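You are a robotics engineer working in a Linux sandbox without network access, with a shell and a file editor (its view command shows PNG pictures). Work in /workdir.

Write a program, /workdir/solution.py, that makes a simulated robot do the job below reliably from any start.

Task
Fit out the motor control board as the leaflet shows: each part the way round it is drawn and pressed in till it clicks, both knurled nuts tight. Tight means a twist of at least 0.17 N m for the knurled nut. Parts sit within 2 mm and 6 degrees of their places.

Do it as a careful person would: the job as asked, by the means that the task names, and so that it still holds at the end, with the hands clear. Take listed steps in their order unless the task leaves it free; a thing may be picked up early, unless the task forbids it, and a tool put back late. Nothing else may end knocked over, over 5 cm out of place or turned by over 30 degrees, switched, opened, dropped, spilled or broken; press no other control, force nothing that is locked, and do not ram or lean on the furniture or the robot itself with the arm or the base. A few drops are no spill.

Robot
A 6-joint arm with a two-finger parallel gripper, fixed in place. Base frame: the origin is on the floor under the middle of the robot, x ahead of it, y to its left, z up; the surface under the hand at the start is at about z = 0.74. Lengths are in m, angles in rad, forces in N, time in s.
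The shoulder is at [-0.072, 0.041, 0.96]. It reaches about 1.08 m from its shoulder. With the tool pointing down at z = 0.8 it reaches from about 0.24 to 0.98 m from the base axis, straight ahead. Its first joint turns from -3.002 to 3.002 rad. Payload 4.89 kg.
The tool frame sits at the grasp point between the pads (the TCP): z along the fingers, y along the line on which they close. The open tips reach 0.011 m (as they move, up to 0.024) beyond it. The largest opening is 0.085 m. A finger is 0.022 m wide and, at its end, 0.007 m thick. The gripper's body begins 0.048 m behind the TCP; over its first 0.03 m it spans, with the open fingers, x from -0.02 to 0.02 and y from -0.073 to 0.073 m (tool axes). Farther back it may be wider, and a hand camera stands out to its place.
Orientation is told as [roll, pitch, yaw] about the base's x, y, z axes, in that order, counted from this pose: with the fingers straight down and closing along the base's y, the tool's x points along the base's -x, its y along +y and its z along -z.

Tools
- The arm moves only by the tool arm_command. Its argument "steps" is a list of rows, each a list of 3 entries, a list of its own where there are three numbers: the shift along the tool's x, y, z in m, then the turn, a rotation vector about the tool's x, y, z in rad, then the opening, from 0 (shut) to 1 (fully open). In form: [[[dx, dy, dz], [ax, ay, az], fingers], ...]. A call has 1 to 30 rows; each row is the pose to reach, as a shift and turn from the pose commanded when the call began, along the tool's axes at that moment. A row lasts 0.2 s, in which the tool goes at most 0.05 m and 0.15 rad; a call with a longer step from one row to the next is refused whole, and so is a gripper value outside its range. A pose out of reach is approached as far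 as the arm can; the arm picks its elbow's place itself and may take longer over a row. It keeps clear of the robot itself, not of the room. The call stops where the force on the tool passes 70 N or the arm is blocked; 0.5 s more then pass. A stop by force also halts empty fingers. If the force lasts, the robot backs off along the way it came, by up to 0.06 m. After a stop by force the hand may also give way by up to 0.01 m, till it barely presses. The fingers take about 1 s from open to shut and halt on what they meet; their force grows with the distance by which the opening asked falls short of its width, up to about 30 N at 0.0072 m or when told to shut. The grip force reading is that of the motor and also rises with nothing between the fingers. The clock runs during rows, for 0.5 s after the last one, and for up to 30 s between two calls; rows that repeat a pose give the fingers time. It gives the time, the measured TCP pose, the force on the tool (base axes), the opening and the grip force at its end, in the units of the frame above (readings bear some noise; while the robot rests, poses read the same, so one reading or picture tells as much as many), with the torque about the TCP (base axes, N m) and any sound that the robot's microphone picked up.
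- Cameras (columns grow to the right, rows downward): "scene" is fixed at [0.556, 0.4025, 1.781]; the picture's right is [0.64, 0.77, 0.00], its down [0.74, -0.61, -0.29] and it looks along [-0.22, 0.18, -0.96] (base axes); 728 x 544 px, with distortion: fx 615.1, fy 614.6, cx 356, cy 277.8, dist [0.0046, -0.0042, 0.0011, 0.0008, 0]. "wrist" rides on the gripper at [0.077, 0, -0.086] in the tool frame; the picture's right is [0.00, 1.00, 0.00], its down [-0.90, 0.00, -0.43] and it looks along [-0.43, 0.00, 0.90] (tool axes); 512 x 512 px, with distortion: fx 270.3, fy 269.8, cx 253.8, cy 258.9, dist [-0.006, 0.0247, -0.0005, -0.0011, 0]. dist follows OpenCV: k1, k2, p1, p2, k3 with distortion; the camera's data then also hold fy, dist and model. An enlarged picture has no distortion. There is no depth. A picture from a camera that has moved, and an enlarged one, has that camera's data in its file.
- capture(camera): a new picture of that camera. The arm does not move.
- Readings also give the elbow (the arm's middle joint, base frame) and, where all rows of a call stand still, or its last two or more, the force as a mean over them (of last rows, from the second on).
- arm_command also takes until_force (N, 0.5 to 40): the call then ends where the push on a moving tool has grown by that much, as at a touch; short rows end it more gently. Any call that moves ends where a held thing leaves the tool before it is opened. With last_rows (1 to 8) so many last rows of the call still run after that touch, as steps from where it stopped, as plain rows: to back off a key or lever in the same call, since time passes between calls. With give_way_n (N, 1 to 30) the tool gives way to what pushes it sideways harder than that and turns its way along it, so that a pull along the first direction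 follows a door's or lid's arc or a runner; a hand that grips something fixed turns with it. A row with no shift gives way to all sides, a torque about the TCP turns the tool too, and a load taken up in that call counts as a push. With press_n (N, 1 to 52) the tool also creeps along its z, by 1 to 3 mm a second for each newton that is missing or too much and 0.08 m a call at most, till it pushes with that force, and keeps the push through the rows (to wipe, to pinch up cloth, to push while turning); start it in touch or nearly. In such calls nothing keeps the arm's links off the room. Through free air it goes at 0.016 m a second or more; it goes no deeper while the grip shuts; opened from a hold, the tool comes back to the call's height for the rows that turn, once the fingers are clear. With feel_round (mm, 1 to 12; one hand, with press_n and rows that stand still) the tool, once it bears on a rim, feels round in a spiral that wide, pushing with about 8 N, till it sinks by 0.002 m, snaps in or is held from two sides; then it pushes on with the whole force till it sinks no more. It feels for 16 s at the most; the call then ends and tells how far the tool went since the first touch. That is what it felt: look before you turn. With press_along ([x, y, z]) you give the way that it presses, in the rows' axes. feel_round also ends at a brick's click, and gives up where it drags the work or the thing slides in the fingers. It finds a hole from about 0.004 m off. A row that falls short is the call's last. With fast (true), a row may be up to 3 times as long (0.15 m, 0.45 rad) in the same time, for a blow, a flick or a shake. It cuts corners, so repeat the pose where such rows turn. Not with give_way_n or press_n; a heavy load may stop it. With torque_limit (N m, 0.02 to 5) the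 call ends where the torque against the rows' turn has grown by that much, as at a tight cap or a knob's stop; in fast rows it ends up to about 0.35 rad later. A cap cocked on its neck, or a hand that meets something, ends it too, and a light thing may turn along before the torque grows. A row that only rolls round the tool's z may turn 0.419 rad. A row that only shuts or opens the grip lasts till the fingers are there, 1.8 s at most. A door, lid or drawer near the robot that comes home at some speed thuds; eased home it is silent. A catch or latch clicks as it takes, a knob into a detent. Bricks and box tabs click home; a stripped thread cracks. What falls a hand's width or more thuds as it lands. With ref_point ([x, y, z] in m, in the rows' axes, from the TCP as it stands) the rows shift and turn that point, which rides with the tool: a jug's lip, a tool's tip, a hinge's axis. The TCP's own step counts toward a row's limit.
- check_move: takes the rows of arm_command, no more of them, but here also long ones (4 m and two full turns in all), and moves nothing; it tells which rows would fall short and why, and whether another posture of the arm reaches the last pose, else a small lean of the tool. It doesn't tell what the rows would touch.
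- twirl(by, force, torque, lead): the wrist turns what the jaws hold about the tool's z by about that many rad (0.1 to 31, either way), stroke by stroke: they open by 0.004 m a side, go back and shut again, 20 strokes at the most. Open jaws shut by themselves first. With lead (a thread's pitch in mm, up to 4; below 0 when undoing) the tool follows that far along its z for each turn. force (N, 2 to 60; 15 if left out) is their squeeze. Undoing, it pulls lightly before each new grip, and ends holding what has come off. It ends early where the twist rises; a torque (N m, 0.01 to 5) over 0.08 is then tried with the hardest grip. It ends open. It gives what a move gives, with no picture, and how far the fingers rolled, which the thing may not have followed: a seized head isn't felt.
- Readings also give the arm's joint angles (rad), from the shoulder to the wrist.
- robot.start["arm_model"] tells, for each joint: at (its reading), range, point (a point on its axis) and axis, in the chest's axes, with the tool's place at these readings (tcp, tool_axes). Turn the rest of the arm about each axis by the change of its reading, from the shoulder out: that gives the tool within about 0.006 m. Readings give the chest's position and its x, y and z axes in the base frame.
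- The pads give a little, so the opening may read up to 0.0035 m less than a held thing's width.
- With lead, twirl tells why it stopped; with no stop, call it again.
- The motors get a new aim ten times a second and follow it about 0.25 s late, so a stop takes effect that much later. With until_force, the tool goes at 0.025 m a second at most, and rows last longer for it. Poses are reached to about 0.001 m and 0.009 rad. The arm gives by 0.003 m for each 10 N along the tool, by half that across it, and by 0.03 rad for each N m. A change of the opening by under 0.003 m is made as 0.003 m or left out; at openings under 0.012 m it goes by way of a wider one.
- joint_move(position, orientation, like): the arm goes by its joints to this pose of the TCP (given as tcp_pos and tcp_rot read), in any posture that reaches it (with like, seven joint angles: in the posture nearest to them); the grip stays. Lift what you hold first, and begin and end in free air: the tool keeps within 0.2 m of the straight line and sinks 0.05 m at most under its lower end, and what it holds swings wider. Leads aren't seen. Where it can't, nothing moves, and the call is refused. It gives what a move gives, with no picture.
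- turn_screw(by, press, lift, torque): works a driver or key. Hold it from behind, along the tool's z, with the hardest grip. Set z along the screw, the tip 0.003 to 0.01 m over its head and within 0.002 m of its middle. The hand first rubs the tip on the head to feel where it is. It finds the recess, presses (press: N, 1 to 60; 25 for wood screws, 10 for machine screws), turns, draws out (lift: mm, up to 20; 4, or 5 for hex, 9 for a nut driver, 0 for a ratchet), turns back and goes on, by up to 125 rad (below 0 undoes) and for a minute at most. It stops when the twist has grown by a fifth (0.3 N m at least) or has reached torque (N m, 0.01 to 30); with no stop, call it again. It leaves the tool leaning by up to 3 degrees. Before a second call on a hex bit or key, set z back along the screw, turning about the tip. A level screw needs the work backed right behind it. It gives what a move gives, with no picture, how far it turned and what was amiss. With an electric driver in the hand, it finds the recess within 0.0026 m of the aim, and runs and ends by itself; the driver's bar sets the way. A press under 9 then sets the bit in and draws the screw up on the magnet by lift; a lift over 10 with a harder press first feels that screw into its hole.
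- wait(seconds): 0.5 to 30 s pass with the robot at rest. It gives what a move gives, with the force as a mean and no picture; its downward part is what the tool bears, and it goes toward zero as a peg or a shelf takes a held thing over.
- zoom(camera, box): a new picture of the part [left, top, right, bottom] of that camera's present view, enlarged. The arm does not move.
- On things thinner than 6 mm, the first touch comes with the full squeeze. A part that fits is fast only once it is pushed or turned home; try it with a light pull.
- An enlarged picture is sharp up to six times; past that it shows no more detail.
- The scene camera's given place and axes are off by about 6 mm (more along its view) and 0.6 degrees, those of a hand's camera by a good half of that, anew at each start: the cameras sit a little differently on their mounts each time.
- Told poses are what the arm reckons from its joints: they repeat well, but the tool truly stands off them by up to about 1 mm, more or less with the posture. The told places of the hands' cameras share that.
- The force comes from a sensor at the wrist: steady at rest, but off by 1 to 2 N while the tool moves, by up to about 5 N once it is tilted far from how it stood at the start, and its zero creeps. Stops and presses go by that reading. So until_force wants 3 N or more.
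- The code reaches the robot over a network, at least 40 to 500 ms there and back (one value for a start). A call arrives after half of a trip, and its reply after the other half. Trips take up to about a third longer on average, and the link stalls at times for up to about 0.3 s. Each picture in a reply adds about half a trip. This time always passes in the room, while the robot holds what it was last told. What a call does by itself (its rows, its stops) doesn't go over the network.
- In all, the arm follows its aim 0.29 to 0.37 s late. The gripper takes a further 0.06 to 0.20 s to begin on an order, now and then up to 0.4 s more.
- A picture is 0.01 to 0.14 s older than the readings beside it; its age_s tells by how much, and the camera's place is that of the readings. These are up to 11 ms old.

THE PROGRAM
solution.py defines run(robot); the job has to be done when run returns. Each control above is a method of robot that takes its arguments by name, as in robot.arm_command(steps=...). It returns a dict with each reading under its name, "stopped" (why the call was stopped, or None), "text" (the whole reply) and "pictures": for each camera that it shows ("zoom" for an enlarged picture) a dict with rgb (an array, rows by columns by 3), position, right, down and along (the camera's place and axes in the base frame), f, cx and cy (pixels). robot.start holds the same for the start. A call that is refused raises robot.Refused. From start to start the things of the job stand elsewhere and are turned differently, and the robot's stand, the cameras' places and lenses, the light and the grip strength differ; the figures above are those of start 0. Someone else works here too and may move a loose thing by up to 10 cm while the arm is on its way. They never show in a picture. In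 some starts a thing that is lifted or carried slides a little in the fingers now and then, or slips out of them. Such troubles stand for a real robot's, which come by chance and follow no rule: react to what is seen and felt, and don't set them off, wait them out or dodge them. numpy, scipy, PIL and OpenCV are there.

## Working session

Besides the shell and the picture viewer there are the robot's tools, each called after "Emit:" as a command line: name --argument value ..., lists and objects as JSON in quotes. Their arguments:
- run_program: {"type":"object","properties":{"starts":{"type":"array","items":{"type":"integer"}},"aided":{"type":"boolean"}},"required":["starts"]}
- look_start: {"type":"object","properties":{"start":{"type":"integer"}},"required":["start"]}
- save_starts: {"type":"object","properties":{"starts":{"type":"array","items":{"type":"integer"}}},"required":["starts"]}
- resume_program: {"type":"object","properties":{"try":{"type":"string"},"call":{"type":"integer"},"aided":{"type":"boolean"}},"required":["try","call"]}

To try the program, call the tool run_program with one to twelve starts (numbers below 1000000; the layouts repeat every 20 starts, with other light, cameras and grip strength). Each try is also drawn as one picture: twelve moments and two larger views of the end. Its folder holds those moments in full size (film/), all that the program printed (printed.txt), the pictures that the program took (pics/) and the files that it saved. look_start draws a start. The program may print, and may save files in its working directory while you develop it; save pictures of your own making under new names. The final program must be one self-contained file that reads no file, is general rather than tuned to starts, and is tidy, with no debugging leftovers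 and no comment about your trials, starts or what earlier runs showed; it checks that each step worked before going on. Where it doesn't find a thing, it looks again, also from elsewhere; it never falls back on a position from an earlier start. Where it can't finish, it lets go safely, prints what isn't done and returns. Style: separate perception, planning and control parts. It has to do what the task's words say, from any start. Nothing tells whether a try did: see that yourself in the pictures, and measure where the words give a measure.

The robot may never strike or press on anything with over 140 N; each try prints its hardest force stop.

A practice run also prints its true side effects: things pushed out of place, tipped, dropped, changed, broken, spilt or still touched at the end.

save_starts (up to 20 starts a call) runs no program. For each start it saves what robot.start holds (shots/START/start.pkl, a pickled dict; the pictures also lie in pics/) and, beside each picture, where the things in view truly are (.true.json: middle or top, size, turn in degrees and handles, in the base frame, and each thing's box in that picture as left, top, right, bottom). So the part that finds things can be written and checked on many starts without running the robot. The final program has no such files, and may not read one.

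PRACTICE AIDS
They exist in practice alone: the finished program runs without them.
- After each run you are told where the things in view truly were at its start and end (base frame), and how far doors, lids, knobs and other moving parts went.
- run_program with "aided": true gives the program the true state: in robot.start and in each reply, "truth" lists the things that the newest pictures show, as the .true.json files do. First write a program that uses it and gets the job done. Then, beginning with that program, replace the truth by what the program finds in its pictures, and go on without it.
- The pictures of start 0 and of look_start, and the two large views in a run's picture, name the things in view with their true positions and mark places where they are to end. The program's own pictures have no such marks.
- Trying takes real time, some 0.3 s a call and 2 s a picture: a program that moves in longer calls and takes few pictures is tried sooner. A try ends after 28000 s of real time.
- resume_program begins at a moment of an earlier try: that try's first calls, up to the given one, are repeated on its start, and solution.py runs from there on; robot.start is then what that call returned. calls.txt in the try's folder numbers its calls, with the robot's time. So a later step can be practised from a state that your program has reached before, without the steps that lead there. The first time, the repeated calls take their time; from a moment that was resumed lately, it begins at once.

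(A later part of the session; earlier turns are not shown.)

```bash
cd /workdir/dev; ls -la; cat base.txt; cat mk.sh; wc -l *.py; cat p0_head.py p1_shapes.py
```

```text
total 27440
drwxr-xr-x 2 agent agent     4096 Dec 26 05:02 .
drwxr-xr-x 7 agent agent     4096 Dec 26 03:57 ..
-rw-r--r-- 1 agent agent      104 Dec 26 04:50 base.txt
-rw-r--r-- 1 agent agent     6282 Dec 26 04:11 board.pkl
-rw-r--r-- 1 agent agent     5846 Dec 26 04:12 board2.pkl
-rw-r--r-- 1 agent agent    38926 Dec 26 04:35 boot0.pkl
-rw-r--r-- 1 agent agent    38926 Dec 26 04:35 boot1.pkl
-rw-r--r-- 1 agent agent     3476 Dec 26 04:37 cal.pkl
-rw-r--r-- 1 agent agent      507 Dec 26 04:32 d.py
-rw-r--r-- 1 agent agent     2316 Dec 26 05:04 dbg.py
-rw-r--r-- 1 agent agent     1055 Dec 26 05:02 e.py
-rw-r--r-- 1 agent agent      880 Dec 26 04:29 fake.py
-rw-r--r-- 1 agent agent     1335 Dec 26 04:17 he.pkl
-rw-r--r-- 1 agent agent  4551712 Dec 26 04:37 lab.pkl
-rwxr-xr-x 1 agent agent       86 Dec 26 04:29 mk.sh
-rw-r--r-- 1 agent agent     2036 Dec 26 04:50 p0_head.py
-rw-r--r-- 1 agent agent     3938 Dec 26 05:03 p1_shapes.py
-rw-r--r-- 1 agent agent    11774 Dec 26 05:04 p2_models.py
-rw-r--r-- 1 agent agent     4492 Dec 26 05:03 p3_colour.py
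-rw-r--r-- 1 agent agent    13002 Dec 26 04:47 p3_fit.py
-rw-r--r-- 1 agent agent     1865 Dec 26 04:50 p4_cal.py
-rw-r--r-- 1 agent agent     7964 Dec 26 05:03 p4_map.py
-rw-r--r-- 1 agent agent     6783 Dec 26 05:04 p4_search.py
-rw-r--r-- 1 agent agent    14352 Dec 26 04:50 p5_space.py
-rw-r--r-- 1 agent agent     9033 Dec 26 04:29 p6_grasp.py
-rw-r--r-- 1 agent agent     5196 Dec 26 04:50 p7_arm.py
-rw-r--r-- 1 agent agent     6804 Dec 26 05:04 p8_survey.py
-rw-r--r-- 1 agent agent   203707 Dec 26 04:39 pal.pkl
-rw-r--r-- 1 agent agent 22960806 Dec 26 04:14 parts.pkl
-rw-r--r-- 1 agent agent     2715 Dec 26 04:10 t_board.py
-rw-r--r-- 1 agent agent     1014 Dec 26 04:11 t_board2.py
-rw-r--r-- 1 agent agent     1876 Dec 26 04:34 t_boot.py
-rw-r--r-- 1 agent agent      993 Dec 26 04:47 t_cal.py
-rw-r--r-- 1 agent agent     1180 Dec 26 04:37 t_col.py
-rw-r--r-- 1 agent agent      133 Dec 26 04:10 t_colour0.py
-rw-r--r-- 1 agent agent     2463 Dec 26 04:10 t_dev.py
-rw-r--r-- 1 agent agent     1508 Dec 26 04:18 t_f.py
-rw-r--r-- 1 agent agent      880 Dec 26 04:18 t_f2.py
-rw-r--r-- 1 agent agent     1431 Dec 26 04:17 t_he.py
-rw-r--r-- 1 agent agent     3326 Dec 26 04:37 t_lab.py
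-rw-r--r-- 1 agent agent       36 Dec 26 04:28 t_leaf.py
-rw-r--r-- 1 agent agent      676 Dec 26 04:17 t_m.py
-rw-r--r-- 1 agent agent     2284 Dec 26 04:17 t_m2.py
-rw-r--r-- 1 agent agent     3038 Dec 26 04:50 t_map.py
-rw-r--r-- 1 agent agent     2527 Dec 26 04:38 t_pal.py
-rw-r--r-- 1 agent agent     4854 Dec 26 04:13 t_parts.py
-rw-r--r-- 1 agent agent     1244 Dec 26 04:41 t_plan.py
-rw-r--r-- 1 agent agent      595 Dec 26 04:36 t_sc.py
-rw-r--r-- 1 agent agent     1128 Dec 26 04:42 t_search.py
-rw-r--r-- 1 agent agent     1641 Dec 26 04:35 t_tune.py
-rw-r--r-- 1 agent agent      204 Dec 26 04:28 t_world.py
-rw-r--r-- 1 agent agent     2482 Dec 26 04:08 u.py
-rw-r--r-- 1 agent agent      615 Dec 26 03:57 x1.py
-rw-r--r-- 1 agent agent     1260 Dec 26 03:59 x2.py
-rw-r--r-- 1 agent agent      767 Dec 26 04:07 x3.py
-rw-r--r-- 1 agent agent     2592 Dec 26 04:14 x4.py
-rw-r--r-- 1 agent agent     2961 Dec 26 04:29 x5.py
-rw-r--r-- 1 agent agent      467 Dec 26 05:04 x6.py
-rw-r--r-- 1 agent agent     3836 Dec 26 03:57 x_base.py
p0_head p1_shapes p2_models p3_colour p3_fit p4_cal p4_search p4_map p5_space p6_grasp p7_arm p8_survey
#!/bin/bash
cd /workdir/dev; for f in "$@"; do cat $f.py; done > /workdir/solution.py
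    11 d.py
    32 dbg.py
    12 e.py
    15 fake.py
    83 p0_head.py
    88 p1_shapes.py
   241 p2_models.py
    74 p3_colour.py
   268 p3_fit.py
    41 p4_cal.py
   155 p4_map.py
   123 p4_search.py
   270 p5_space.py
   175 p6_grasp.py
   126 p7_arm.py
   134 p8_survey.py
    37 t_board.py
    15 t_board2.py
    28 t_boot.py
    14 t_cal.py
    18 t_col.py
     2 t_colour0.py
    38 t_dev.py
    28 t_f.py
    13 t_f2.py
    24 t_he.py
    43 t_lab.py
     2 t_leaf.py
    11 t_m.py
    30 t_m2.py
    39 t_map.py
    38 t_pal.py
    72 t_parts.py
    14 t_plan.py
     9 t_sc.py
    12 t_search.py
    23 t_tune.py
    10 t_world.py
    40 u.py
    14 x1.py
    25 x2.py
    15 x3.py
    44 x4.py
    53 x5.py
     7 x6.py
    73 x_base.py
  2639 total
"""Fit out the motor control board as its leaflet shows.

The file has five parts: geometry helpers, shape models, perception, planning and control.
Lengths are in metres, except in the model tables, which are in millimetres.
"""
import itertools
from contextlib import suppress
from dataclasses import dataclass, field
from functools import cache, cached_property

import cv2
import numpy as np
from scipy import ndimage
from scipy.optimize import least_squares
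from scipy.spatial.transform import Rotation

MM = 1e-3
DEG = np.pi / 180
EX, EY, EZ = np.eye(3)
DOWN = np.diag([-1.0, 1.0, -1.0])
TABLE_HEIGHT = 0.74


# ======================================================================================
# Geometry helpers. A pose is a 4 x 4 matrix.
# ======================================================================================

def unit(v):
    v = np.asarray(v, float)
    return v / np.maximum(np.linalg.norm(v, axis=-1, keepdims=True), 1e-12)


def rot(vector):
    return cv2.Rodrigues(np.asarray(vector, float).reshape(3, 1))[0]


def rotvec(R):
    return Rotation.from_matrix(R).as_rotvec()


def pose(R=None, p=(0, 0, 0)):
    T = np.eye(4)
    if R is not None:
        T[:3, :3] = R
    T[:3, 3] = p
    return T


def inv(T):
    return pose(T[:3, :3].T, -T[:3, :3].T @ T[:3, 3])


def apply(T, points):
    return np.asarray(points) @ T[:3, :3].T + T[:3, 3]


def shifted(T, by):
    return pose(T[:3, :3], T[:3, 3] + by)


def flat_pose(p, yaw):
    return pose(rot(EZ * yaw), p)


def yaw_of(T):
    return np.arctan2(T[1, 0], T[0, 0])


def angle_between(A, B):
    return np.arccos(np.clip((np.sum(A[:3, :3] * B[:3, :3]) - 1) / 2, -1, 1))


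def distance_between(A, B):
    return np.linalg.norm(A[:3, 3] - B[:3, 3])


def turn_onto(a, b):
    """The smallest rotation that takes direction a onto direction b."""
    axis = np.cross(a, b)
    if np.linalg.norm(axis) < 1e-9:
        axis = np.cross(a, EX if abs(a[0]) < 0.9 else EY)
    return rot(unit(axis) * np.arccos(np.clip(unit(a) @ unit(b), -1, 1)))


# ======================================================================================
# Shape models. Every shape is a list of flat four-cornered faces with a material each.
# ======================================================================================

(WOOD, MAT, WHITE, BLACK, GREEN, ORANGE, PURPLE, BLUE, NAVY, RED, YELLOW, GOLD, METAL,
 PCB, CLOTH, PAD, SKY, CARD, SILVER, MIRROR) = range(20)


@dataclass
class Solid:
    faces: list
    bounds: np.ndarray = None


def prism(outline, z0, z1, material, bevel=0.0, taper=0.0):
    """A convex outline (anticlockwise) drawn out from z0 to z1; taper draws its foot in."""
    outline = np.asarray(outline, float)
    n = len(outline)
    top = np.c_[outline, np.full(n, z1)]
    foot = np.c_[outline - taper * np.sign(outline - outline.mean(0)), np.full(n, z0)]
    quads = [(foot[i], foot[(i + 1) % n], top[(i + 1) % n], top[i]) for i in range(n)]
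    for i in range(n // 2 - 1):
        strip = [i, i + 1, n - 2 - i, n - 1 - i]
        quads += [top[strip], foot[strip[::-1]]]
    return Solid([(np.array(q), material, bevel) for q in quads], np.array([[*outline.min(0), z0], top.max(0)]))


def rectangle(x, y, lx, ly):
    return np.array([x, y]) + np.array([[-1, -1], [1, -1], [1, 1], [-1, 1]]) * [lx / 2, ly / 2]


def rounded(x, y, lx, ly, radius, steps=3):
    turns = [np.linspace(k + 2, k + 3, steps + 1) * np.pi / 2 for k in range(4)]
    centres = rectangle(x, y, lx - 2 * radius, ly - 2 * radius)
    return np.vstack([c + radius * np.c_[np.cos(a), np.sin(a)] for c, a in zip(centres, turns)])


def circle(x, y, diameter, n=16):
    a = np.arange(n) * 2 * np.pi / n
    return np.c_[x + diameter / 2 * np.cos(a), y + diameter / 2 * np.sin(a)]


def block(x, y, lx, ly, z0, z1, material, bevel=0.0, taper=0.0):
    return prism(rectangle(x, y, lx, ly), z0, z1, material, bevel, taper)


def decal(outline, z, material):
    """A flat patch of colour on a face that looks up."""
    faces = prism(outline, z, z + 0.06, material).faces
    return Solid(faces[len(outline)::2])


def tube(outer, inner, z0, z1, material, chamfer=None, lining=None):
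    """A wall between two outlines with as many corners; chamfer is (the mouth's outline, depth)."""
    mouth, depth = chamfer or (inner, 0.0)
    rings = [(outer, z0), (outer, z1), (mouth, z1), (inner, z1 - depth), (inner, z0), (outer, z0)]
    rings = [np.c_[o, np.full(len(o), z)] for o, z in rings]
    faces = []
    for k, (a, b) in enumerate(zip(rings, rings[1:])):
        if k != 2 or chamfer:
            kind = lining if k == 3 and lining is not None else material
            faces += [(np.array([a[i - 1], a[i], b[i], b[i - 1]]), kind, 0.0) for i in range(len(a))]
    return Solid(faces, np.array([rings[0].min(0), rings[1].max(0)]))


def socket(x, y, lx, ly, z0, z1, material, wall=1.8, rim=0.8):
    slot = rectangle(x, y, lx - 2 * wall, ly - 2 * wall)
    mouth = rectangle(x, y, lx - 2 * rim, ly - 2 * rim)
    return tube(rectangle(x, y, lx, ly), slot, z0, z1, material, (mouth, 1.5))


class Shape:
    """The faces of some solids as arrays, in metres."""

    def __init__(self, solids):
        faces = [face for solid in solids for face in solid.faces]
        self.quads = np.array([face[0] for face in faces]) * MM
        self.material = np.array([face[1] for face in faces])
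        self.bevel = np.array([face[2] for face in faces]) * MM
        q = self.quads
        self.normal = unit(np.cross(q[:, 2] - q[:, 0], q[:, 3] - q[:, 1]))
        self.boxes = np.reshape([s.bounds for s in solids if s.bounds is not None], (-1, 2, 3)) * MM
        self.corners = np.unique(q.reshape(-1, 3), axis=0)
        self.low, self.high = self.corners.min(0), self.corners.max(0)
        self.middle = (self.low + self.high) / 2
        self.radius = np.linalg.norm(self.corners - self.middle, axis=1).max()
        self.area = np.mean((self.high - self.low) * np.roll(self.high - self.low, 1))
```

```bash
cd /workdir/dev; cat p2_models.py
```

```text
def unbounded(solid):
    return Solid(solid.faces)


def unseen(solid):
    return Solid([], solid.bounds)


def pin_row(count, span, y):
    pins = [unbounded(block(x, y, 0.64, 0.64, -6, 0, GOLD)) for x in np.linspace(-span / 2, span / 2, count)]
    return pins + [unseen(block(0, y, span + 0.64, 0.64, -6, 0, GOLD))]


def plug_in_card(count, rows, length, width, colour, sink_colour):
    """Two pin headers under a small circuit board that carries a heat sink."""
    solids = [block(0, 0, length, width, 2.5, 4.1, colour, 0.2), unseen(block(1.5, 0, 12, 12, 4.1, 15.9, sink_colour)),
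              unbounded(block(1.5, 0, 12, 12, 4.1, 6.9, sink_colour))]
    solids += [unbounded(block(1.5, (i - 2) * 2.68, 12, 1.28, 6.9, 15.9, sink_colour)) for i in range(5)]
    for y in (-rows / 2, rows / 2):
        solids += [block(0, y, length, 2.5, 0, 2.5, BLACK)] + pin_row(count, length - 2.4, y)
    return solids


def driver_solids():
    return plug_in_card(8, 12.7, 20.25, 15.25, PURPLE, BLUE) + [block(-7.6, 0, 4.8, 8, 4.1, 8.45, WHITE, 0.4)]


def processor_solids():
    return plug_in_card(17, 15.2, 43.75, 17.9, NAVY, METAL) + [
        block(-17.9, 0, 9.7, 8.4, 4.1, 7.8, METAL, 0.7), block(15.4, 0, 4.9, 4.9, 4.1, 5.9, BLACK)]


def terminal_solids():
    solids = [block(0, 0, 21, 12.9, 0, 15, GREEN, 0.5), block(0, 4.26, 20.9, 4.35, 15, 19, ORANGE, 0.5),
              block(0, 0, 18, 6.4, -5.75, 0, GREEN), block(0, 0, 18, 6.4, -7, -5.75, GREEN, taper=0.7)]
    return solids + [decal(circle((i - 1.5) * 5, -1.9, 3.5, 8), 15, METAL) for i in range(4)]


def radio_solids():
    return pin_row(8, 17.8, 0) + [block(0, 0, 21.9, 2.4, 0, 3, BLACK), block(0, 1.93, 21.9, 1.62, 3, 29.9, RED, 0.2),
                                  block(0, -0.7, 16, 3.64, 5.8, 21.9, METAL, 0.4)]


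def relay_solids():
    blades = [block(x, y, 6.2, 0.8, -7.4, 0, GOLD) for x in (-5, 5) for y in (-8, 8)]
    return blades + [block(0, 0, 25.9, 25.8, 0, 23.8, BLACK, 0.8), decal(rectangle(0, -8.5, 22.3, 5.2), 23.8, WHITE)]


def fuse_solids(colour):
    blades = [block(x, 0, 5.3, 0.7, -6.5, 0, METAL) for x in (-4.6, 4.6)]
    return blades + [block(0, 0, 18.9, 4.5, 0, 11, colour, 0.4), block(0, 0, 18.9, 5.6, 11, 13, colour, 0.4)]


def bridge_solids():
    solids = [prism(rounded(0, 0, 41.4, 41.4, 3), 0, 4, ORANGE), prism(rounded(0, 0, 40.2, 40.2, 2.8), 4, 16, BLACK)]
    around = (np.arange(16) + 8.5) * np.pi / 8
    for side in (-1, 1):
        end = rounded(side * 70, 0, 16, 18, 7)
        inboard = side * end[:, 0] < 70
        end[inboard] = rounded(side * 70, 0, 16, 18, 0.05)[inboard]
        hole = np.c_[side * 70 + 3.6 * np.cos(around), 3.6 * np.sin(around)]
        solids += [block(side * 41.35, 0, 41.3, 18, 0, 4, ORANGE), tube(end, hole, 0, 4, ORANGE)]
    return solids


def nut_solids():
    solids = [tube(circle(0, 0, d, 24), circle(0, 0, 7.5, 24), *z, MIRROR) for d, z in ((24.1, (4, 14)), (13.4, (0, 4)))]
    return [Solid([(q, m if np.ptp(q[:, 2]) else SILVER, bevel) for q, m, bevel in s.faces], s.bounds) for s in solids]


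PCB_TOP, SOCKET_HEIGHT, MAT_TOP = 14.0, 8.7, 8.0
SEAT, SHOULDER, POST_TOP = PCB_TOP + SOCKET_HEIGHT, PCB_TOP + 32.2, PCB_TOP + 50
COLUMNS = (-68, -36, -4, 28)
POSTS = ((-90, 6), (50, 6))
FUSE_PADS = ((YELLOW, -8), (SKY, 19), (RED, 46))


def sockets(x, y, length, width, rows, z, material, turned=False):
    """One socket, or two that lie the given distance apart."""
    places = [(x + d, y, width, length) if turned else (x, y + d, length, width) for d in {-rows / 2, rows / 2}]
    return [socket(*place, z, z + SOCKET_HEIGHT, material, 1.86, 0.86) for place in places]


def board_solids():
    z = PCB_TOP
    solids = [prism(rounded(0, 0, 210, 140, 7), 0, 8, BLACK), block(0, 0, 196, 124, z - 1.6, z, PCB)]
    solids += sockets(-56, -38, 46.7, 5.1, 15.2, z, BLACK) + sockets(8, -38, 23.1, 5.1, 0, z, BLACK)
    solids += sockets(72, -41, 20.45, 5.1, 16, z, BLACK)
    marks = [(-84, -38, 3.7, 8.1, WHITE), (8, -46, 16.2, 4.2, WHITE), (72, -58.5, 24.2, 4.2, WHITE)]
    for x in COLUMNS:
        solids += sockets(x, 6, 23.1, 5.1, 12.7, z, BLACK) + sockets(x, 44, 22.3, 10.7, 0, z, GREEN)
        marks += [(x - 14.7, 6, 3.7, 8.1, WHITE), (x, 53.5, 21.1, 3, ORANGE)]
    for colour, y in FUSE_PADS:
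        solids += sockets(78, y, 18.6, 5.1, 0, z, BLACK)
        marks.append((78, y, 26.1, 14.2, colour))
    solids += [decal(rectangle(*mark[:4]), z, mark[4]) for mark in marks]
    for post in POSTS:
        solids += [prism(circle(*post, 9, 12), z, SHOULDER, GOLD), prism(circle(*post, 6, 12), SHOULDER, POST_TOP, METAL)]
    solids += [prism(circle(x, y, 4.7, 8), z, z + 1, METAL) for x in (-93, 93) for y in (-57, 57)]
    return solids + [prism(circle(x, -54, 8, 12), z, z + 10.6, BLACK) for x in (28, 40)]


def mat_solids():
    return [block(0, 0, 240, 220, 0, MAT_TOP, MAT), decal(rectangle(0, -103, 90, 9), MAT_TOP, WHITE)]


def left_mat_solids():
    solids = mat_solids() + sockets(-45, 68.4, 46.7, 5.1, 15.2, MAT_TOP, WHITE)
    for i in range(4):
        solids += sockets(56 * i - 84, 4.4, 22.3, 10.7, 0, MAT_TOP, WHITE, i == 2)
        solids += sockets(56 * i - 84, -62, 23.1, 5.1, 12.7, MAT_TOP, WHITE, i == 1)
    return solids + sockets(55, 67, 23.1, 5.1, 0, MAT_TOP, WHITE)


def right_mat_solids():
    solids = mat_solids() + sockets(-78, -5, 20.45, 5.1, 16, MAT_TOP, WHITE, True)
    for i in range(3):
        solids += sockets(57.5 * i - 79.5, -68, 18.6, 5.1, 0, MAT_TOP, WHITE)
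    return solids + [block(x, 66, 6, 24, MAT_TOP, MAT_TOP + 7, WHITE) for x in (-45, 45)]


def leaflet_solids():
    """A card folded like a tent; its front foot runs along x through the origin."""
    def at(x, up, side):
        return x, 138 + side * 138 * (1 - up), 265 * up

    xs, ups = np.linspace(-210, 210, 7), np.linspace(0, 1, 6)
    quads = [[at(a, c, -1), at(b, c, -1), at(b, d, -1), at(a, d, -1)]
             for a, b in zip(xs, xs[1:]) for c, d in zip(ups, ups[1:])]
    quads += [[at(210 * s, c, -s), at(210 * s, c, s), at(210 * s, d, s), at(210 * s, d, -s)]
              for s in (-1, 1) for c, d in zip(ups, 0.999 * ups[1:])]
    return [Solid([(np.array(quad), CARD, 0.0) for quad in quads])]


def finger_tip(gap):
    """How far the finger tips reach beyond the TCP at this opening."""
    return np.sqrt(0.0575 ** 2 - (gap / 2 - 0.0057) ** 2) - 0.0333


@cache
def pads_shape(gap):
    """The two finger pads as they look, in the tool's frame."""
    middle = finger_tip(gap) / MM - 18.2
    outline = rounded(0, middle, 22, 37.4, 4.7)
    outline[:8] = rounded(0, middle, 22, 37.4, 0.05)[:8]
    solids = []
    for side in (-1, 1):
        for near, far, material in ((0, 1.55, BLACK), (1.55, 6.6, PAD)):
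            layer = prism(outline, *sorted(side * (gap / MM / 2 + d) for d in (near, far)), material)
            solids.append(Solid([(q[:, [0, 2, 1]] * [1, -1, 1], m, bevel) for q, m, bevel in layer.faces]))
    return Shape(solids)


@dataclass
class Grip:
    """A block of a part (mm) that the jaws can squeeze along one of the part's axes."""
    axis: int
    low: tuple
    high: tuple
    cost: float = 0.0
    spin: float = 0.0


@dataclass(eq=False)
class Kind:
    """rests: the ways in which it can be set down, as (direction of down, turns left till upright).

    twins: turns after which it is the same again. disguises: turns about its core after which it only
    looks much the same. lean: how far the hand may lean while fitting it. telltale: colours that give it away.
    """
    name: str
    shape: Shape
    telltale: tuple = ()
    grips: tuple = ()
    rests: tuple = (((0, 0, -1), 0),)
    twins: tuple = (np.eye(4),)
    lean: float = 25 * DEG
    core: tuple = (0, 0, 0)
    disguises: tuple = (rot(EZ * np.pi),)


def all_round(low, high, top=None):
    return Grip(0, low, high), Grip(1, low, high), Grip(2, (*low[:2], top[0]), (*high[:2], top[1]), 3)


def card_kind(name, solids, telltale, length, width):
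    side = np.arctan2(width / 2 - 6, 11.8)
    grips = (Grip(1, (-4.5, -6, 4.1), (7.5, 6, 15.9)), Grip(0, (-4.5, -6, 4.1), (7.5, 6, 15.9), 0.6),
             Grip(0, (length[0], -width / 2, 1), (length[1], width / 2, 4.1), 0.3),
             Grip(1, (length[0], -width / 2, 0), (length[1], width / 2, 4.1), 0.8),
             Grip(2, (-4.5, -6, -6), (7.5, 6, 15.9), 3))
    rests = (((0, 0, -1), 0), *(((0, s * np.cos(side), np.sin(side)), 1) for s in (-1, 1)), ((0, 0, 1), 2))
    return Kind(name, Shape(solids), telltale, grips, rests)


HALF_TURN = (np.eye(4), pose(rot(EZ * np.pi)))
CUBE_TURNS = [A @ B @ C for A in (np.eye(3), rot(EZ * np.pi / 2)) for B in (np.roll(np.eye(3), k, 0) for k in range(3))
              for C in (np.eye(3), rot(EX * np.pi), rot(EY * np.pi), rot(EZ * np.pi))]
BLOCK_RESTS = (((0, 0, -1), 0), ((0, -1, 0), 1), ((0, 1, 0), 1), ((-1, 0, 0), 1), ((1, 0, 0), 1))

DRIVER = card_kind("motor driver", driver_solids(), (PURPLE, BLUE), (-10.15, 10.15), 15.3)
PROCESSOR = card_kind("processor card", processor_solids(), (NAVY,), (-22.75, 21.9), 17.9)
TERMINAL = Kind("terminal block", Shape(terminal_solids()), (GREEN,),
                all_round((-10.5, -6.5, 0), (10.5, 6.5, 15), (-7, 19)), BLOCK_RESTS, core=EZ * 7.5 * MM, disguises=CUBE_TURNS[1:4])
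RELAY = Kind("relay", Shape(relay_solids()), (BLACK,), all_round((-13, -13, 0), (13, 13, 24), (-7.5, 24)), BLOCK_RESTS,
             core=EZ * 11.9 * MM, disguises=CUBE_TURNS[1:])
RADIO = Kind("radio card", Shape(radio_solids()), (RED,),
             (Grip(1, (-8, -2.5, 5.8), (8, 2.7, 22)), Grip(0, (-11, 1, 3), (11, 2.7, 30), 1)),
             (((0, -1, 0), 0), ((0, 1, 0), 0)), lean=60 * DEG)
FUSES = [Kind(f"{name} fuse", Shape(fuse_solids(colour)), (colour,),
              (Grip(0, (-9.45, -2.3, 0), (9.45, 2.3, 13)), Grip(1, (-9.45, -2.85, 7), (9.45, 2.85, 13), 0.3),
               Grip(1, (-7.2, -0.35, -6.5), (7.2, 0.35, 0), 2), Grip(2, (-7.2, -0.6, -6.5), (7.2, 0.6, 13), 3)),
              (((0, -1, -0.05), 0), ((0, 1, -0.05), 0), ((0, 0, 1), 1)), HALF_TURN, 60 * DEG,
              EZ * 6.5 * MM, (rot(EX * np.pi),))
         for name, (colour, _) in zip(("yellow", "blue", "red"), FUSE_PADS)]
BRIDGE = Kind("fan bridge", Shape(bridge_solids()), (ORANGE, BLACK),
              (Grip(1, (-17, -20, 4), (17, 20, 16)), Grip(0, (-20, -17, 4), (20, 17, 16), 0.5)),
              twins=HALF_TURN, disguises=())
NUT = Kind("knurled nut", Shape(nut_solids()), (SILVER,),
           tuple(Grip(1, (-3, -12, 4), (3, 12, 14), spin=a * DEG) for a in range(0, 180, 30)),
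           twins=tuple(pose(rot(EZ * a * DEG)) for a in range(0, 360, 45)), lean=1 * DEG,
           core=EZ * 9 * MM, disguises=(rot(EX * np.pi),))
BOARD = Kind("board", Shape(board_solids()), (PCB, BLACK))
MATS = [Kind(f"{side} mat", Shape(solids), (MAT,), disguises=[rot(EZ * k * np.pi / 2) for k in (1, 2, 3)])
        for side, solids in (("left", left_mat_solids()), ("right", right_mat_solids()))]
LEAFLET = Kind("leaflet", Shape(leaflet_solids()), disguises=())
LEAFLET_FOOT = Shape([decal(rectangle(0, 0, 520, 56), 0, WOOD), decal(rectangle(0, 20, 420, 40), 1, CARD)])

# The leaflet's steps in their order: each part with its place on the board. The models above
# are built the way round in which the leaflet draws them.
STEPS = [[(kind, pose(p=np.array(place) * MM)) for kind, place in step] for step in (
    [(DRIVER, (x, 6, SEAT)) for x in COLUMNS],
    [(TERMINAL, (x, 44, SEAT)) for x in COLUMNS],
    [(RADIO, (8, -38, SEAT)), (PROCESSOR, (-56, -38, SEAT))],
    [(kind, (78, y, SEAT)) for kind, (_, y) in zip(FUSES, FUSE_PADS)] + [(RELAY, (72, -41, SEAT))],
    [(BRIDGE, (-20, 6, SHOULDER))],
    [(NUT, (*post, SHOULDER + 4)) for post in POSTS])]
PLACES = [place for step in STEPS for place in step]
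PART_KINDS = list(dict.fromkeys(kind for kind, _ in PLACES))
```

```bash
cd /workdir/dev; cat p3_fit.py p4_cal.py p4_search.py
```

```text
class View:
    """A picture without distortion and the pose of the camera that took it.

    hand and known list (shape, pose) of the robot's hand and of the things that are expected in it.
    """

    def __init__(self, rgb, camera, f, cx, cy, hand=(), known=()):
        self.rgb, self.camera = rgb, camera
        self.f, self.centre = f, np.array([cx, cy], float)
        self.eye = camera[:3, 3]
        self.size = np.array(rgb.shape[1::-1])
        self.hand, self.known = list(hand), list(known)
        self._crops = {}

    def amid(self, known):
        return View(self.rgb, self.camera, self.f, *self.centre, self.hand, known)

    def to_camera(self, points):
        return (np.asarray(points) - self.eye) @ self.camera[:3, :3]

    def project(self, points):
        c = self.to_camera(points)
        return c[..., :2] / np.maximum(c[..., 2:], 1e-3) * self.f + self.centre

    def ray(self, pixels):
        xy = (np.asarray(pixels, float) - self.centre) / self.f
        return unit(np.concatenate([xy, np.ones_like(xy[..., :1])], -1) @ self.camera[:3, :3].T)

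    def on_plane(self, pixels, z):
        ray = self.ray(pixels)
        return self.eye + ray * (z - self.eye[2]) / ray[..., 2:]

    def shows(self, points, margin=0):
        uv = self.project(points)
        return np.all((uv >= margin) & (uv <= self.size - 1 - margin), -1) & (self.to_camera(points)[..., 2] > 0.02)

    def sample(self, uv):
        uv = np.asarray(uv, np.float32)
        return cv2.remap(self.rgb, uv[..., 0], uv[..., 1], cv2.INTER_LINEAR, borderMode=cv2.BORDER_REPLICATE)

    def around(self, point, radius, pixel):
        """The part round a point, with pixels no finer than the given length there."""
        for (centre, size, fineness), crop in self._crops.items():
            if fineness == pixel and np.linalg.norm(point - centre) + radius <= size:
                return crop
        radius += 3 * MM
        scale = self.f / max(self.to_camera(point)[2], 0.02)
        middle = self.project(point)
        reach = radius * scale * np.sqrt(1 + np.minimum(((middle - self.centre) / self.f) ** 2, 2))
        low = np.clip(np.floor(middle - reach), 0, self.size - 8).astype(int)
        high = np.clip(np.ceil(middle + reach), low + 8, self.size).astype(int)
        rgb = self.rgb[low[1]:high[1], low[0]:high[0]]
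        k = min(1.0, max(1 / (pixel * scale), 4 / min(rgb.shape[:2])))
        if k < 1:
            rgb = cv2.resize(rgb, None, fx=k, fy=k, interpolation=cv2.INTER_AREA)
        crop = View(rgb, self.camera, self.f * k, *((self.centre - low + 0.5) * k - 0.5), self.hand, self.known)
        self._crops[tuple(point), radius, pixel] = crop
        return crop

    @cached_property
    def backdrop(self):
        """The inverse depth and the material that are expected at each pixel; the hand counts as -1."""
        depth = np.zeros(self.rgb.shape[:2], np.float32)
        material = np.full(depth.shape, WOOD)
        for n, (shape, T) in enumerate(self.known + self.hand):
            ids = render(shape, T, self, depth)
            material[ids >= 0] = shape.material[ids[ids >= 0]] if n < len(self.known) else -1
        return np.where(material < 0, depth, depth / (1 + 2 * MM * depth)), material

    @cached_property
    def cells(self):
        return colour_cell(self.rgb)

    @cached_property
    def background(self):
        """How likely each pixel's colour is if nothing but the backdrop is there."""
        depth, material = self.backdrop
        likely = 0.25 * ANY_COLOUR[self.cells]
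        blur = np.clip(0.7 * MM * self.f * np.median(depth), 1.0, 4.0)
        for m in np.unique(material):
            near = cv2.GaussianBlur((material == m).astype(np.float32), (0, 0), blur)
            likely += 0.75 * np.minimum(3 * near, 1) * LIKELIHOOD[self.cells, m if m >= 0 else BLACK]
        return likely

    def evidence(self, material, where=...):
        """The log odds for a material against the backdrop, at all pixels or at some."""
        return np.log(0.1 + 0.9 * LIKELIHOOD[self.cells[where], material] / self.background[where]).clip(None, 3)


def render(shape, T, view, depth=None):
    """The number of the face seen at each pixel, or -1; the inverse depths are brought up to date."""
    if depth is None:
        depth = view.backdrop[0].copy()
    ids = np.full(depth.shape, -1, np.int16)
    C = inv(view.camera) @ T
    quads = apply(C, shape.quads)
    normal = shape.normal @ C[:3, :3].T
    offset = np.sum(normal * quads[:, 0], 1)
    uv = quads[..., :2] / np.maximum(quads[..., 2:], 1e-3) * view.f + view.centre
    low = np.maximum(np.ceil(uv.min(1) - 0.5), 0).astype(int)
    high = np.minimum(np.floor(uv.max(1) + 1.5), view.size).astype(int)
    drawn = np.flatnonzero((offset < -1e-5) & np.all(high > low, 1) & (quads[..., 2].min(1) > 0.005))
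    plane = (normal[drawn] / offset[drawn, None]).astype(np.float32)
    outlines = np.round((uv[drawn] - low[drawn, None]) * 16).astype(np.int32)
    xs = ((np.arange(view.size[0]) - view.centre[0]) / view.f).astype(np.float32)
    ys = ((np.arange(view.size[1]) - view.centre[1]) / view.f).astype(np.float32)[:, None]
    nearest = (1 / quads[drawn, :, 2].min(1)).astype(np.float32)
    for i, (x0, y0), (x1, y1), (a, b, c), outline, limit in zip(
            drawn, low[drawn].tolist(), high[drawn].tolist(), plane, outlines, nearest):
        w = np.minimum(a * xs[x0:x1] + (b * ys[y0:y1] + c), limit)
        inside = cv2.fillConvexPoly(np.zeros(w.shape, np.uint8), outline, 1, 8, 4).view(bool)
        patch = depth[y0:y1, x0:x1]
        inside &= w > patch
        np.copyto(patch, w, where=inside)
        ids[y0:y1, x0:x1][inside] = i
    return ids


LINE = np.arange(-7.0, 7.5)


class Edges:
    """Points on a posed shape's visible edges, and how edge-like the picture is across each."""

    def __init__(self, shape, T, view, spacing=3.0):
        self.view = view
        self.ids = render(shape, T, view)
        self._place_points(shape, T, spacing)
        if len(self.points):
            self._read_lines()

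    def _place_points(self, shape, T, spacing):
        view = self.view
        faces = np.flatnonzero(np.bincount(self.ids.ravel() + 1)[1:])
        quads = apply(T, shape.quads[faces])
        start, step = quads.reshape(-1, 3), (np.roll(quads, -1, 1) - quads).reshape(-1, 3)
        length = np.linalg.norm(view.project(start + step) - view.project(start), axis=1)
        count = np.where(length > 1.5, np.clip(np.round(length / spacing), 1, 60), 0).astype(int)
        edge = np.repeat(np.arange(len(count)), count)
        share = (np.arange(len(edge)) - np.repeat(np.cumsum(count) - count, count) + 0.5) / count[edge]
        face, along = faces[edge // 4], unit(step[edge])
        points = start[edge] + share[:, None] * step[edge]
        uv = view.project(points)
        across = unit(view.project(points + 1e-4 * along) - uv)[:, ::-1] * [-1, 1]
        own, other = (self._at(self.ids, uv + side * 1.3 * across) for side in (-1, 1))
        alike = (other >= 0) & (shape.material[other] == shape.material[face])
        alike &= np.sum(shape.normal[other] * shape.normal[face], 1) > 0.85
        keep = (own == face) & (other != face) & ~alike & view.shows(points, 3)
        keep &= (other >= 0) | (self._at(view.backdrop[0], uv + 2.5 * across) * view.to_camera(points)[:, 2] < 1.002)

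        normal = shape.normal[face] @ T[:3, :3].T
        corner = normal + np.cross(along, normal)
        sight = unit(points - view.eye)
        crease = np.sum((corner - normal) * sight, 1) < -0.1
        outward = np.where(crease[:, None], corner / np.sqrt(2), unit(np.cross(sight, along)))
        points = points + shape.bevel[face, None] * (outward - corner)

        self.points, self.across = points[keep], across[keep]
        self.inner = shape.material[face[keep]]
        self.outer = np.where(other >= 0, shape.material[other], -1)[keep]
        self.weight = (length[edge] / count[edge] / spacing).clip(0, 1)[keep] * np.where(crease & (other >= 0), 0.5, 1)[keep]

    def _at(self, image, uv):
        x, y = np.clip(np.round(uv), 0, self.view.size - 1).astype(int).T
        return image[y, x]

    def _read_lines(self):
        self.uv = self.view.project(self.points)
        steps = np.arange(LINE[0] - 2, LINE[-1] + 2.5)
        colours = self.view.sample(self.uv[:, None] + steps[:, None] * self.across[:, None])
        change = np.linalg.norm(colours[:, 3:-1] - colours[:, 1:-3], axis=2)
        change /= colours.mean((1, 2))[:, None] + 40
        fit = 0.15 + material_share(colours[:, :-4], self.inner[:, None])
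        beyond = material_share(colours[:, 4:], np.where(self.outer < 0, self.inner, self.outer)[:, None])
        fit *= 0.3 + np.where(self.outer[:, None] < 0, 1 - 0.7 * beyond, beyond)
        peak = ndimage.maximum_filter1d(change, 5, axis=1)
        self.strength = fit * (change / (peak + 1e-6)) ** 3 * peak ** 2 / (peak ** 2 + 0.14 ** 2)

    def pull(self, moved, width):
        """Where each point's edge seems to lie across its line, and how far that can be trusted."""
        w = self.strength * np.exp(-0.5 * ((LINE - moved[:, None]) / width) ** 2)
        total = w.sum(1)
        return w @ LINE / (total + 1e-9) - moved, self.weight * total / (total + 0.25)

    def slopes(self, pivot):
        """Change of each point's place across its line with a shift and a turn about the pivot."""
        c = self.view.to_camera(self.points)
        toward = np.c_[self.across, -np.sum(self.across * c[:, :2], 1) / c[:, 2]] * (self.view.f / c[:, 2:])
        toward = toward @ self.view.camera[:3, :3].T
        return np.c_[toward, np.cross(self.points - pivot, toward)]

    def support(self):
        """The share of the edges that the picture bears out."""
        if not len(self.points):
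            return 0.0
        near = self.strength[:, np.abs(LINE) <= 1].max(1)
        return float(np.sum(self.weight * np.minimum(near / 0.4, 1)) / self.weight.sum())


@dataclass
class Fit:
    T: np.ndarray
    slips: np.ndarray
    information: np.ndarray = None
    score: float = 0.0
    edges: float = 0.0
    colour: float = 0.0
    shown: float = 0.0


def refine(shape, T, views, pixels, prior=None, slack=0.3 * MM, slips=None):
    """Pulls a shape's edges onto those of the views, from coarse pixels to fine ones.

    prior is a pose and the 6 x 6 information on shifts and turns from it. Each view may
    slip a little (slack), since the arm's told poses are not exact.
    """
    T = T.copy()
    n = 6 + 3 * len(views)
    slips = np.zeros((len(views), 3)) if slips is None else slips.copy()
    damping = np.r_[[1 / (8 * MM) ** 2] * 3, [1 / 0.4 ** 2] * 3, np.zeros(n - 6)]
    H = np.eye(n)
    for pixel in pixels:
        pivot = apply(T, shape.middle)
        lines = []
        for k, view in enumerate(views):
            edges = Edges(shape, shifted(T, slips[k]), view.around(pivot, shape.radius + 9 * pixel, pixel))
            if len(edges.points) > 4:
                J = np.zeros((len(edges.points), n))
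                J[:, :6] = edges.slopes(pivot)
                J[:, 6 + 3 * k:9 + 3 * k] = J[:, :3]
                lines.append((edges, J))
        base, pull = np.zeros((n, n)), np.zeros(n)
        base[6:, 6:] = np.eye(n - 6) / slack ** 2
        pull[6:] = -slips.ravel() / slack ** 2
        if prior is not None:
            base[:6, :6] = prior[1]
            pull[:6] = prior[1] @ np.r_[apply(prior[0], shape.middle) - pivot, rotvec(prior[0][:3, :3] @ T[:3, :3].T)]
        x = np.zeros(n)
        for width in (3.0, 3.0, 2.0, 2.0, 1.3, 1.3):
            H, g = base + np.diag(damping), pull - base @ x
            for edges, J in lines:
                offset, weight = edges.pull(J @ x, width)
                weight = weight * 60 / (60 + weight.sum()) * 2
                H += (J * weight[:, None]).T @ J
                g += J.T @ (weight * offset) * (1 + 0.8 / width ** 2)
            x += np.linalg.solve(H, g)
        turn = rot(x[3:6])
        T = pose(turn @ T[:3, :3], pivot + x[:3] + turn @ (T[:3, 3] - pivot))
        slips += x[6:].reshape(-1, 3)
    return Fit(T, slips, np.linalg.inv(np.linalg.inv(H)[:6, :6]))


def appraise(shape, fit, views, pixel):
    """Fills in how well the views bear out a fit: by its edges, by its colours, and both as a score."""
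    rows = []
    for view, slip in zip(views, fit.slips):
        middle = apply(fit.T, shape.middle)
        crop = view.around(middle, shape.radius + 9 * pixel, pixel)
        edges = Edges(shape, shifted(fit.T, slip), crop)
        drawn = edges.ids >= 0
        area = (crop.to_camera(middle)[2] / crop.f) ** 2 / shape.area
        odds = crop.evidence(shape.material[edges.ids[drawn]], drawn).sum()
        rows.append((drawn.sum() * area, odds * area, edges.support() * drawn.sum() * area))
    shown, odds, support = np.mean(rows, 0)
    fit.shown, fit.colour, fit.edges = shown, odds / (shown + 1e-3), support / (shown + 1e-3)
    fit.score = odds + 4 * fit.edges
    return fit


def stiffness(shift, turn):
    """Information of a pose that is known to these standard deviations along and about x, y and z."""
    return np.diag(1 / np.r_[np.broadcast_to(shift, 3), np.broadcast_to(turn, 3)] ** 2)


def calibrate(mount, board, board_views, pad_views, gap):
    """The hand camera's true mount and the board's true pose.

    The views carry the told camera poses. The board, seen from several sides, shows how the camera is
    turned; the finger pads show where it sits.
    """
    seen = []
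    for view in board_views:
        fit = refine(BOARD.shape, board, [view], np.array([3, 2, 1.5, 1, 0.6, 0.5, 0.3, 0.2]) * MM, slack=1e-6)
        seen.append((view.camera @ inv(mount), inv(view.camera) @ fit.T))
    pads, middle = pads_shape(gap), finger_tip(gap) * EZ - 18 * MM * EZ

    def unpack(x):
        return mount @ pose(rot(x[3:6]), x[:3]), pose(rot(x[9:]) @ board[:3, :3], board[:3, 3] + x[6:9])

    def misfit(x):
        camera, placed = unpack(x)
        terms = [x[:3] / (5 * MM), x[3:6] / 0.008, placed[2, :2] / 0.001]
        for tool, relative in seen:
            error = inv(placed) @ tool @ camera @ relative
            terms += [error[:3, 3] / (0.5 * MM), rotvec(error[:3, :3]) / 0.002]
        if anchor is not None:
            terms.append((apply(camera, anchor) - middle) / (0.1 * MM))
        return np.concatenate(terms)

    x, anchor = np.zeros(12), None
    for _ in range(3):
        x = least_squares(misfit, x, x_scale=1e-3, loss="soft_l1", f_scale=2).x
        camera, placed = unpack(x)
        views = [View(v.rgb, camera, v.f, *v.centre) for v in pad_views]
        fit = refine(pads, np.eye(4), views, np.array([1, 0.6, 0.4, 0.25, 0.15, 0.12]) * MM,
                     (np.eye(4), stiffness(10 * MM, 0.001)), slack=1e-6)
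        anchor = apply(inv(camera) @ fit.T, middle)
    return camera, placed


class Templates:
    """A shape drawn small from all sides, as one layer for each of its materials."""
    SIZE, SIDES, SPINS = 28, 260, 30

    def __init__(self, shape):
        self.shape, self.materials = shape, np.unique(shape.material)
        self.pixel = 2 * shape.radius / self.SIZE
        k = np.arange(self.SIDES) + 0.5
        z, around = 1 - 2 * k / self.SIDES, k * np.pi * (3 - np.sqrt(5))
        self.sights = np.c_[np.sqrt(1 - z * z) * np.cos(around), np.sqrt(1 - z * z) * np.sin(around), z]
        self.turns = np.array([turn_onto(sight, EZ) for sight in self.sights])
        self.spins = np.array([rot(EZ * a) for a in np.arange(self.SPINS) * 2 * np.pi / self.SPINS])
        n, distance, layers = 4 * self.SIZE, 0.2, []
        view = View(np.zeros((n, n, 3)), np.eye(4), 4 * distance / self.pixel, n / 2 - 0.5, n / 2 - 0.5)
        for R in self.turns:
            ids = render(shape, pose(R, distance * EZ - R @ shape.middle), view)
            fine = (ids >= 0)[..., None] & (shape.material[ids][..., None] == self.materials)
            layers.append(fine.reshape(self.SIZE, 4, self.SIZE, 4, -1).mean((1, 3)).transpose(2, 0, 1).ravel())
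        u, strength, self.basis = np.linalg.svd(np.array(layers, np.float32), full_matrices=False)
        self.basis, self.mix = self.basis[:90].T.copy(), (u * strength)[:, :90].T.copy()

    def match(self, view, point, reach):
        """For each spin and side the best score near the point and its shift; also the axes of the sight."""
        crop = view.around(point, 1.2 * self.shape.radius + reach, self.pixel / 3)
        hidden = crop.backdrop[0] * (crop.to_camera(point)[2] - self.shape.radius) > 1
        layers = [cv2.blur(crop.evidence(m) * ~hidden, (3, 3)) for m in self.materials]
        axes = turn_onto(view.camera[:3, 2], unit(point - view.eye)) @ view.camera[:3, :3]
        margin = int(np.ceil(reach / self.pixel))
        grid, shifts = (np.stack([*np.meshgrid(g, g), np.zeros((len(g), len(g)))], -1) * self.pixel for g in (
            np.arange(self.SIZE + 2 * margin) - margin - self.SIZE / 2 + 0.5, np.arange(-margin, margin + 1)))
        near = np.linalg.norm(shifts, axis=2) <= reach + self.pixel / 2
        scores, offsets = [], []
        for R in axes @ self.spins:
            uv = crop.project(point + grid @ R.T).astype(np.float32)
            patch = np.stack([cv2.remap(layer, uv[..., 0], uv[..., 1], cv2.INTER_LINEAR) for layer in layers], -1)
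            windows = np.lib.stride_tricks.sliding_window_view(patch, (self.SIZE, self.SIZE), (0, 1))[near]
            table = windows.reshape(len(windows), -1) @ self.basis @ self.mix
            scores.append(table.max(0))
            offsets.append(shifts[near][table.argmax(0)] @ R.T)
        return np.array(scores), np.array(offsets), axes

    def candidates(self, views, point, reach, count):
        """The best score near a point, and the poses there that go best with all the views."""
        matches = [self.match(view, point, reach) for view in views]
        turns = (matches[0][2] @ self.spins[:, None] @ self.turns).reshape(-1, 3, 3)
        total, normal, pull = 0, 0.02 * np.eye(3), 0
        picked = []
        for scores, offsets, axes in matches:
            local = axes.T @ turns
            side = np.argmax(local[:, 2] @ self.sights.T, 1)
            rest = local @ self.turns[side].transpose(0, 2, 1)
            spin = np.round(np.arctan2(rest[:, 1, 0], rest[:, 0, 0]) * self.SPINS / 2 / np.pi).astype(int) % self.SPINS
            total, pull = total + scores[spin, side], pull + offsets[spin, side]
            normal = normal + np.eye(3) - np.outer(axes[:, 2], axes[:, 2])
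            picked.append((offsets[spin, side], axes[:, :2]))
        shift = pull @ np.linalg.inv(normal)
        misfit = sum(np.linalg.norm((offset - shift) @ across, axis=1) for offset, across in picked) / len(views)
        total = total - np.abs(total) * 0.04 * np.maximum(misfit / self.pixel - 1, 0)
        best, poses = total.max() * self.pixel ** 2, []
        for _ in range(count):
            k = total.argmax()
            poses.append(pose(turns[k], point + shift[k] - turns[k] @ self.shape.middle))
            total[np.sum(turns * turns[k], (1, 2)) > 1 + 2 * np.cos(32 * DEG)] = -np.inf
        return best, poses


@cache
def templates(kind):
    return Templates(kind.shape)


def grain(kind):
    """The size of the finest pixel at which a kind of part is looked at."""
    return max(0.15 * MM, kind.shape.radius / 200)


def polish(kind, T, views, steps, prior=None, slips=None):
    pixels = np.array(steps) * grain(kind)
    return appraise(kind.shape, refine(kind.shape, T, views, pixels, prior, 0.5 * MM, slips), views, pixels[-1])


def lookalikes(kind, T):
    """The poses that put the part's body in the same place another way round."""
    return [T @ pose(R, kind.core - R @ kind.core) for R in kind.disguises]


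def best_pose(kind, poses, views, floor):
    """The best fit that these rough poses of a part lead to, none of it under the floor."""
    def best(fits, count):
        kept = []
        for fit in sorted(fits, key=lambda fit: sunk(fit) / (3 * MM) - fit.score):
            if not any(angle_between(fit.T @ twin, other.T) < 8 * DEG for other in kept for twin in kind.twins):
                kept.append(fit)
        return kept[:count]

    def sunk(fit):
        return max(floor - 1.5 * MM - apply(fit.T, kind.shape.corners)[:, 2].min(), 0)

    fits = [polish(kind, T, views, (5, 3.5, 2.5)) for T in poses]
    fits = [polish(kind, fit.T, views, (2.5, 2.5), slips=fit.slips) for fit in best(fits, 4)]
    fits += [polish(kind, T, views, (3.5, 2.5)) for T in lookalikes(kind, best(fits, 1)[0].T)]
    return best([polish(kind, fit.T, views, (2, 1.4, 1), slips=fit.slips) for fit in best(fits, 3)], 1)[0]


def convincing(fit):
    return fit.edges > 0.6 and fit.colour > 0.6 and fit.shown > 0.15


def strange_area(view, point, radius=20 * MM):
    """How much of what a view shows round a point is not the backdrop."""
    crop = view.around(point, radius, 0.5 * MM)
    return np.sum(ANY_COLOUR[crop.cells] > crop.background) * (crop.to_camera(point)[2] / crop.f) ** 2


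def identify(kinds, views, point, floor):
    """Which of these kinds of part lies near the point, and its fit; None if none does."""
    rough = [(*templates(kind).candidates(views, point, min(0.9 * kind.shape.radius, 22 * MM), 12), kind) for kind in kinds]
    rough.sort(key=lambda row: -row[0])
    found = [(kind, best_pose(kind, poses, views, floor)) for score, poses, kind in rough[:3] if score > 0.55 * rough[0][0]]
    found = [(kind, fit) for kind, fit in found if convincing(fit)]
    return max(found, key=lambda r: r[1].colour * r[1].shown * r[0].shape.area * r[1].edges ** 2, default=None)
```

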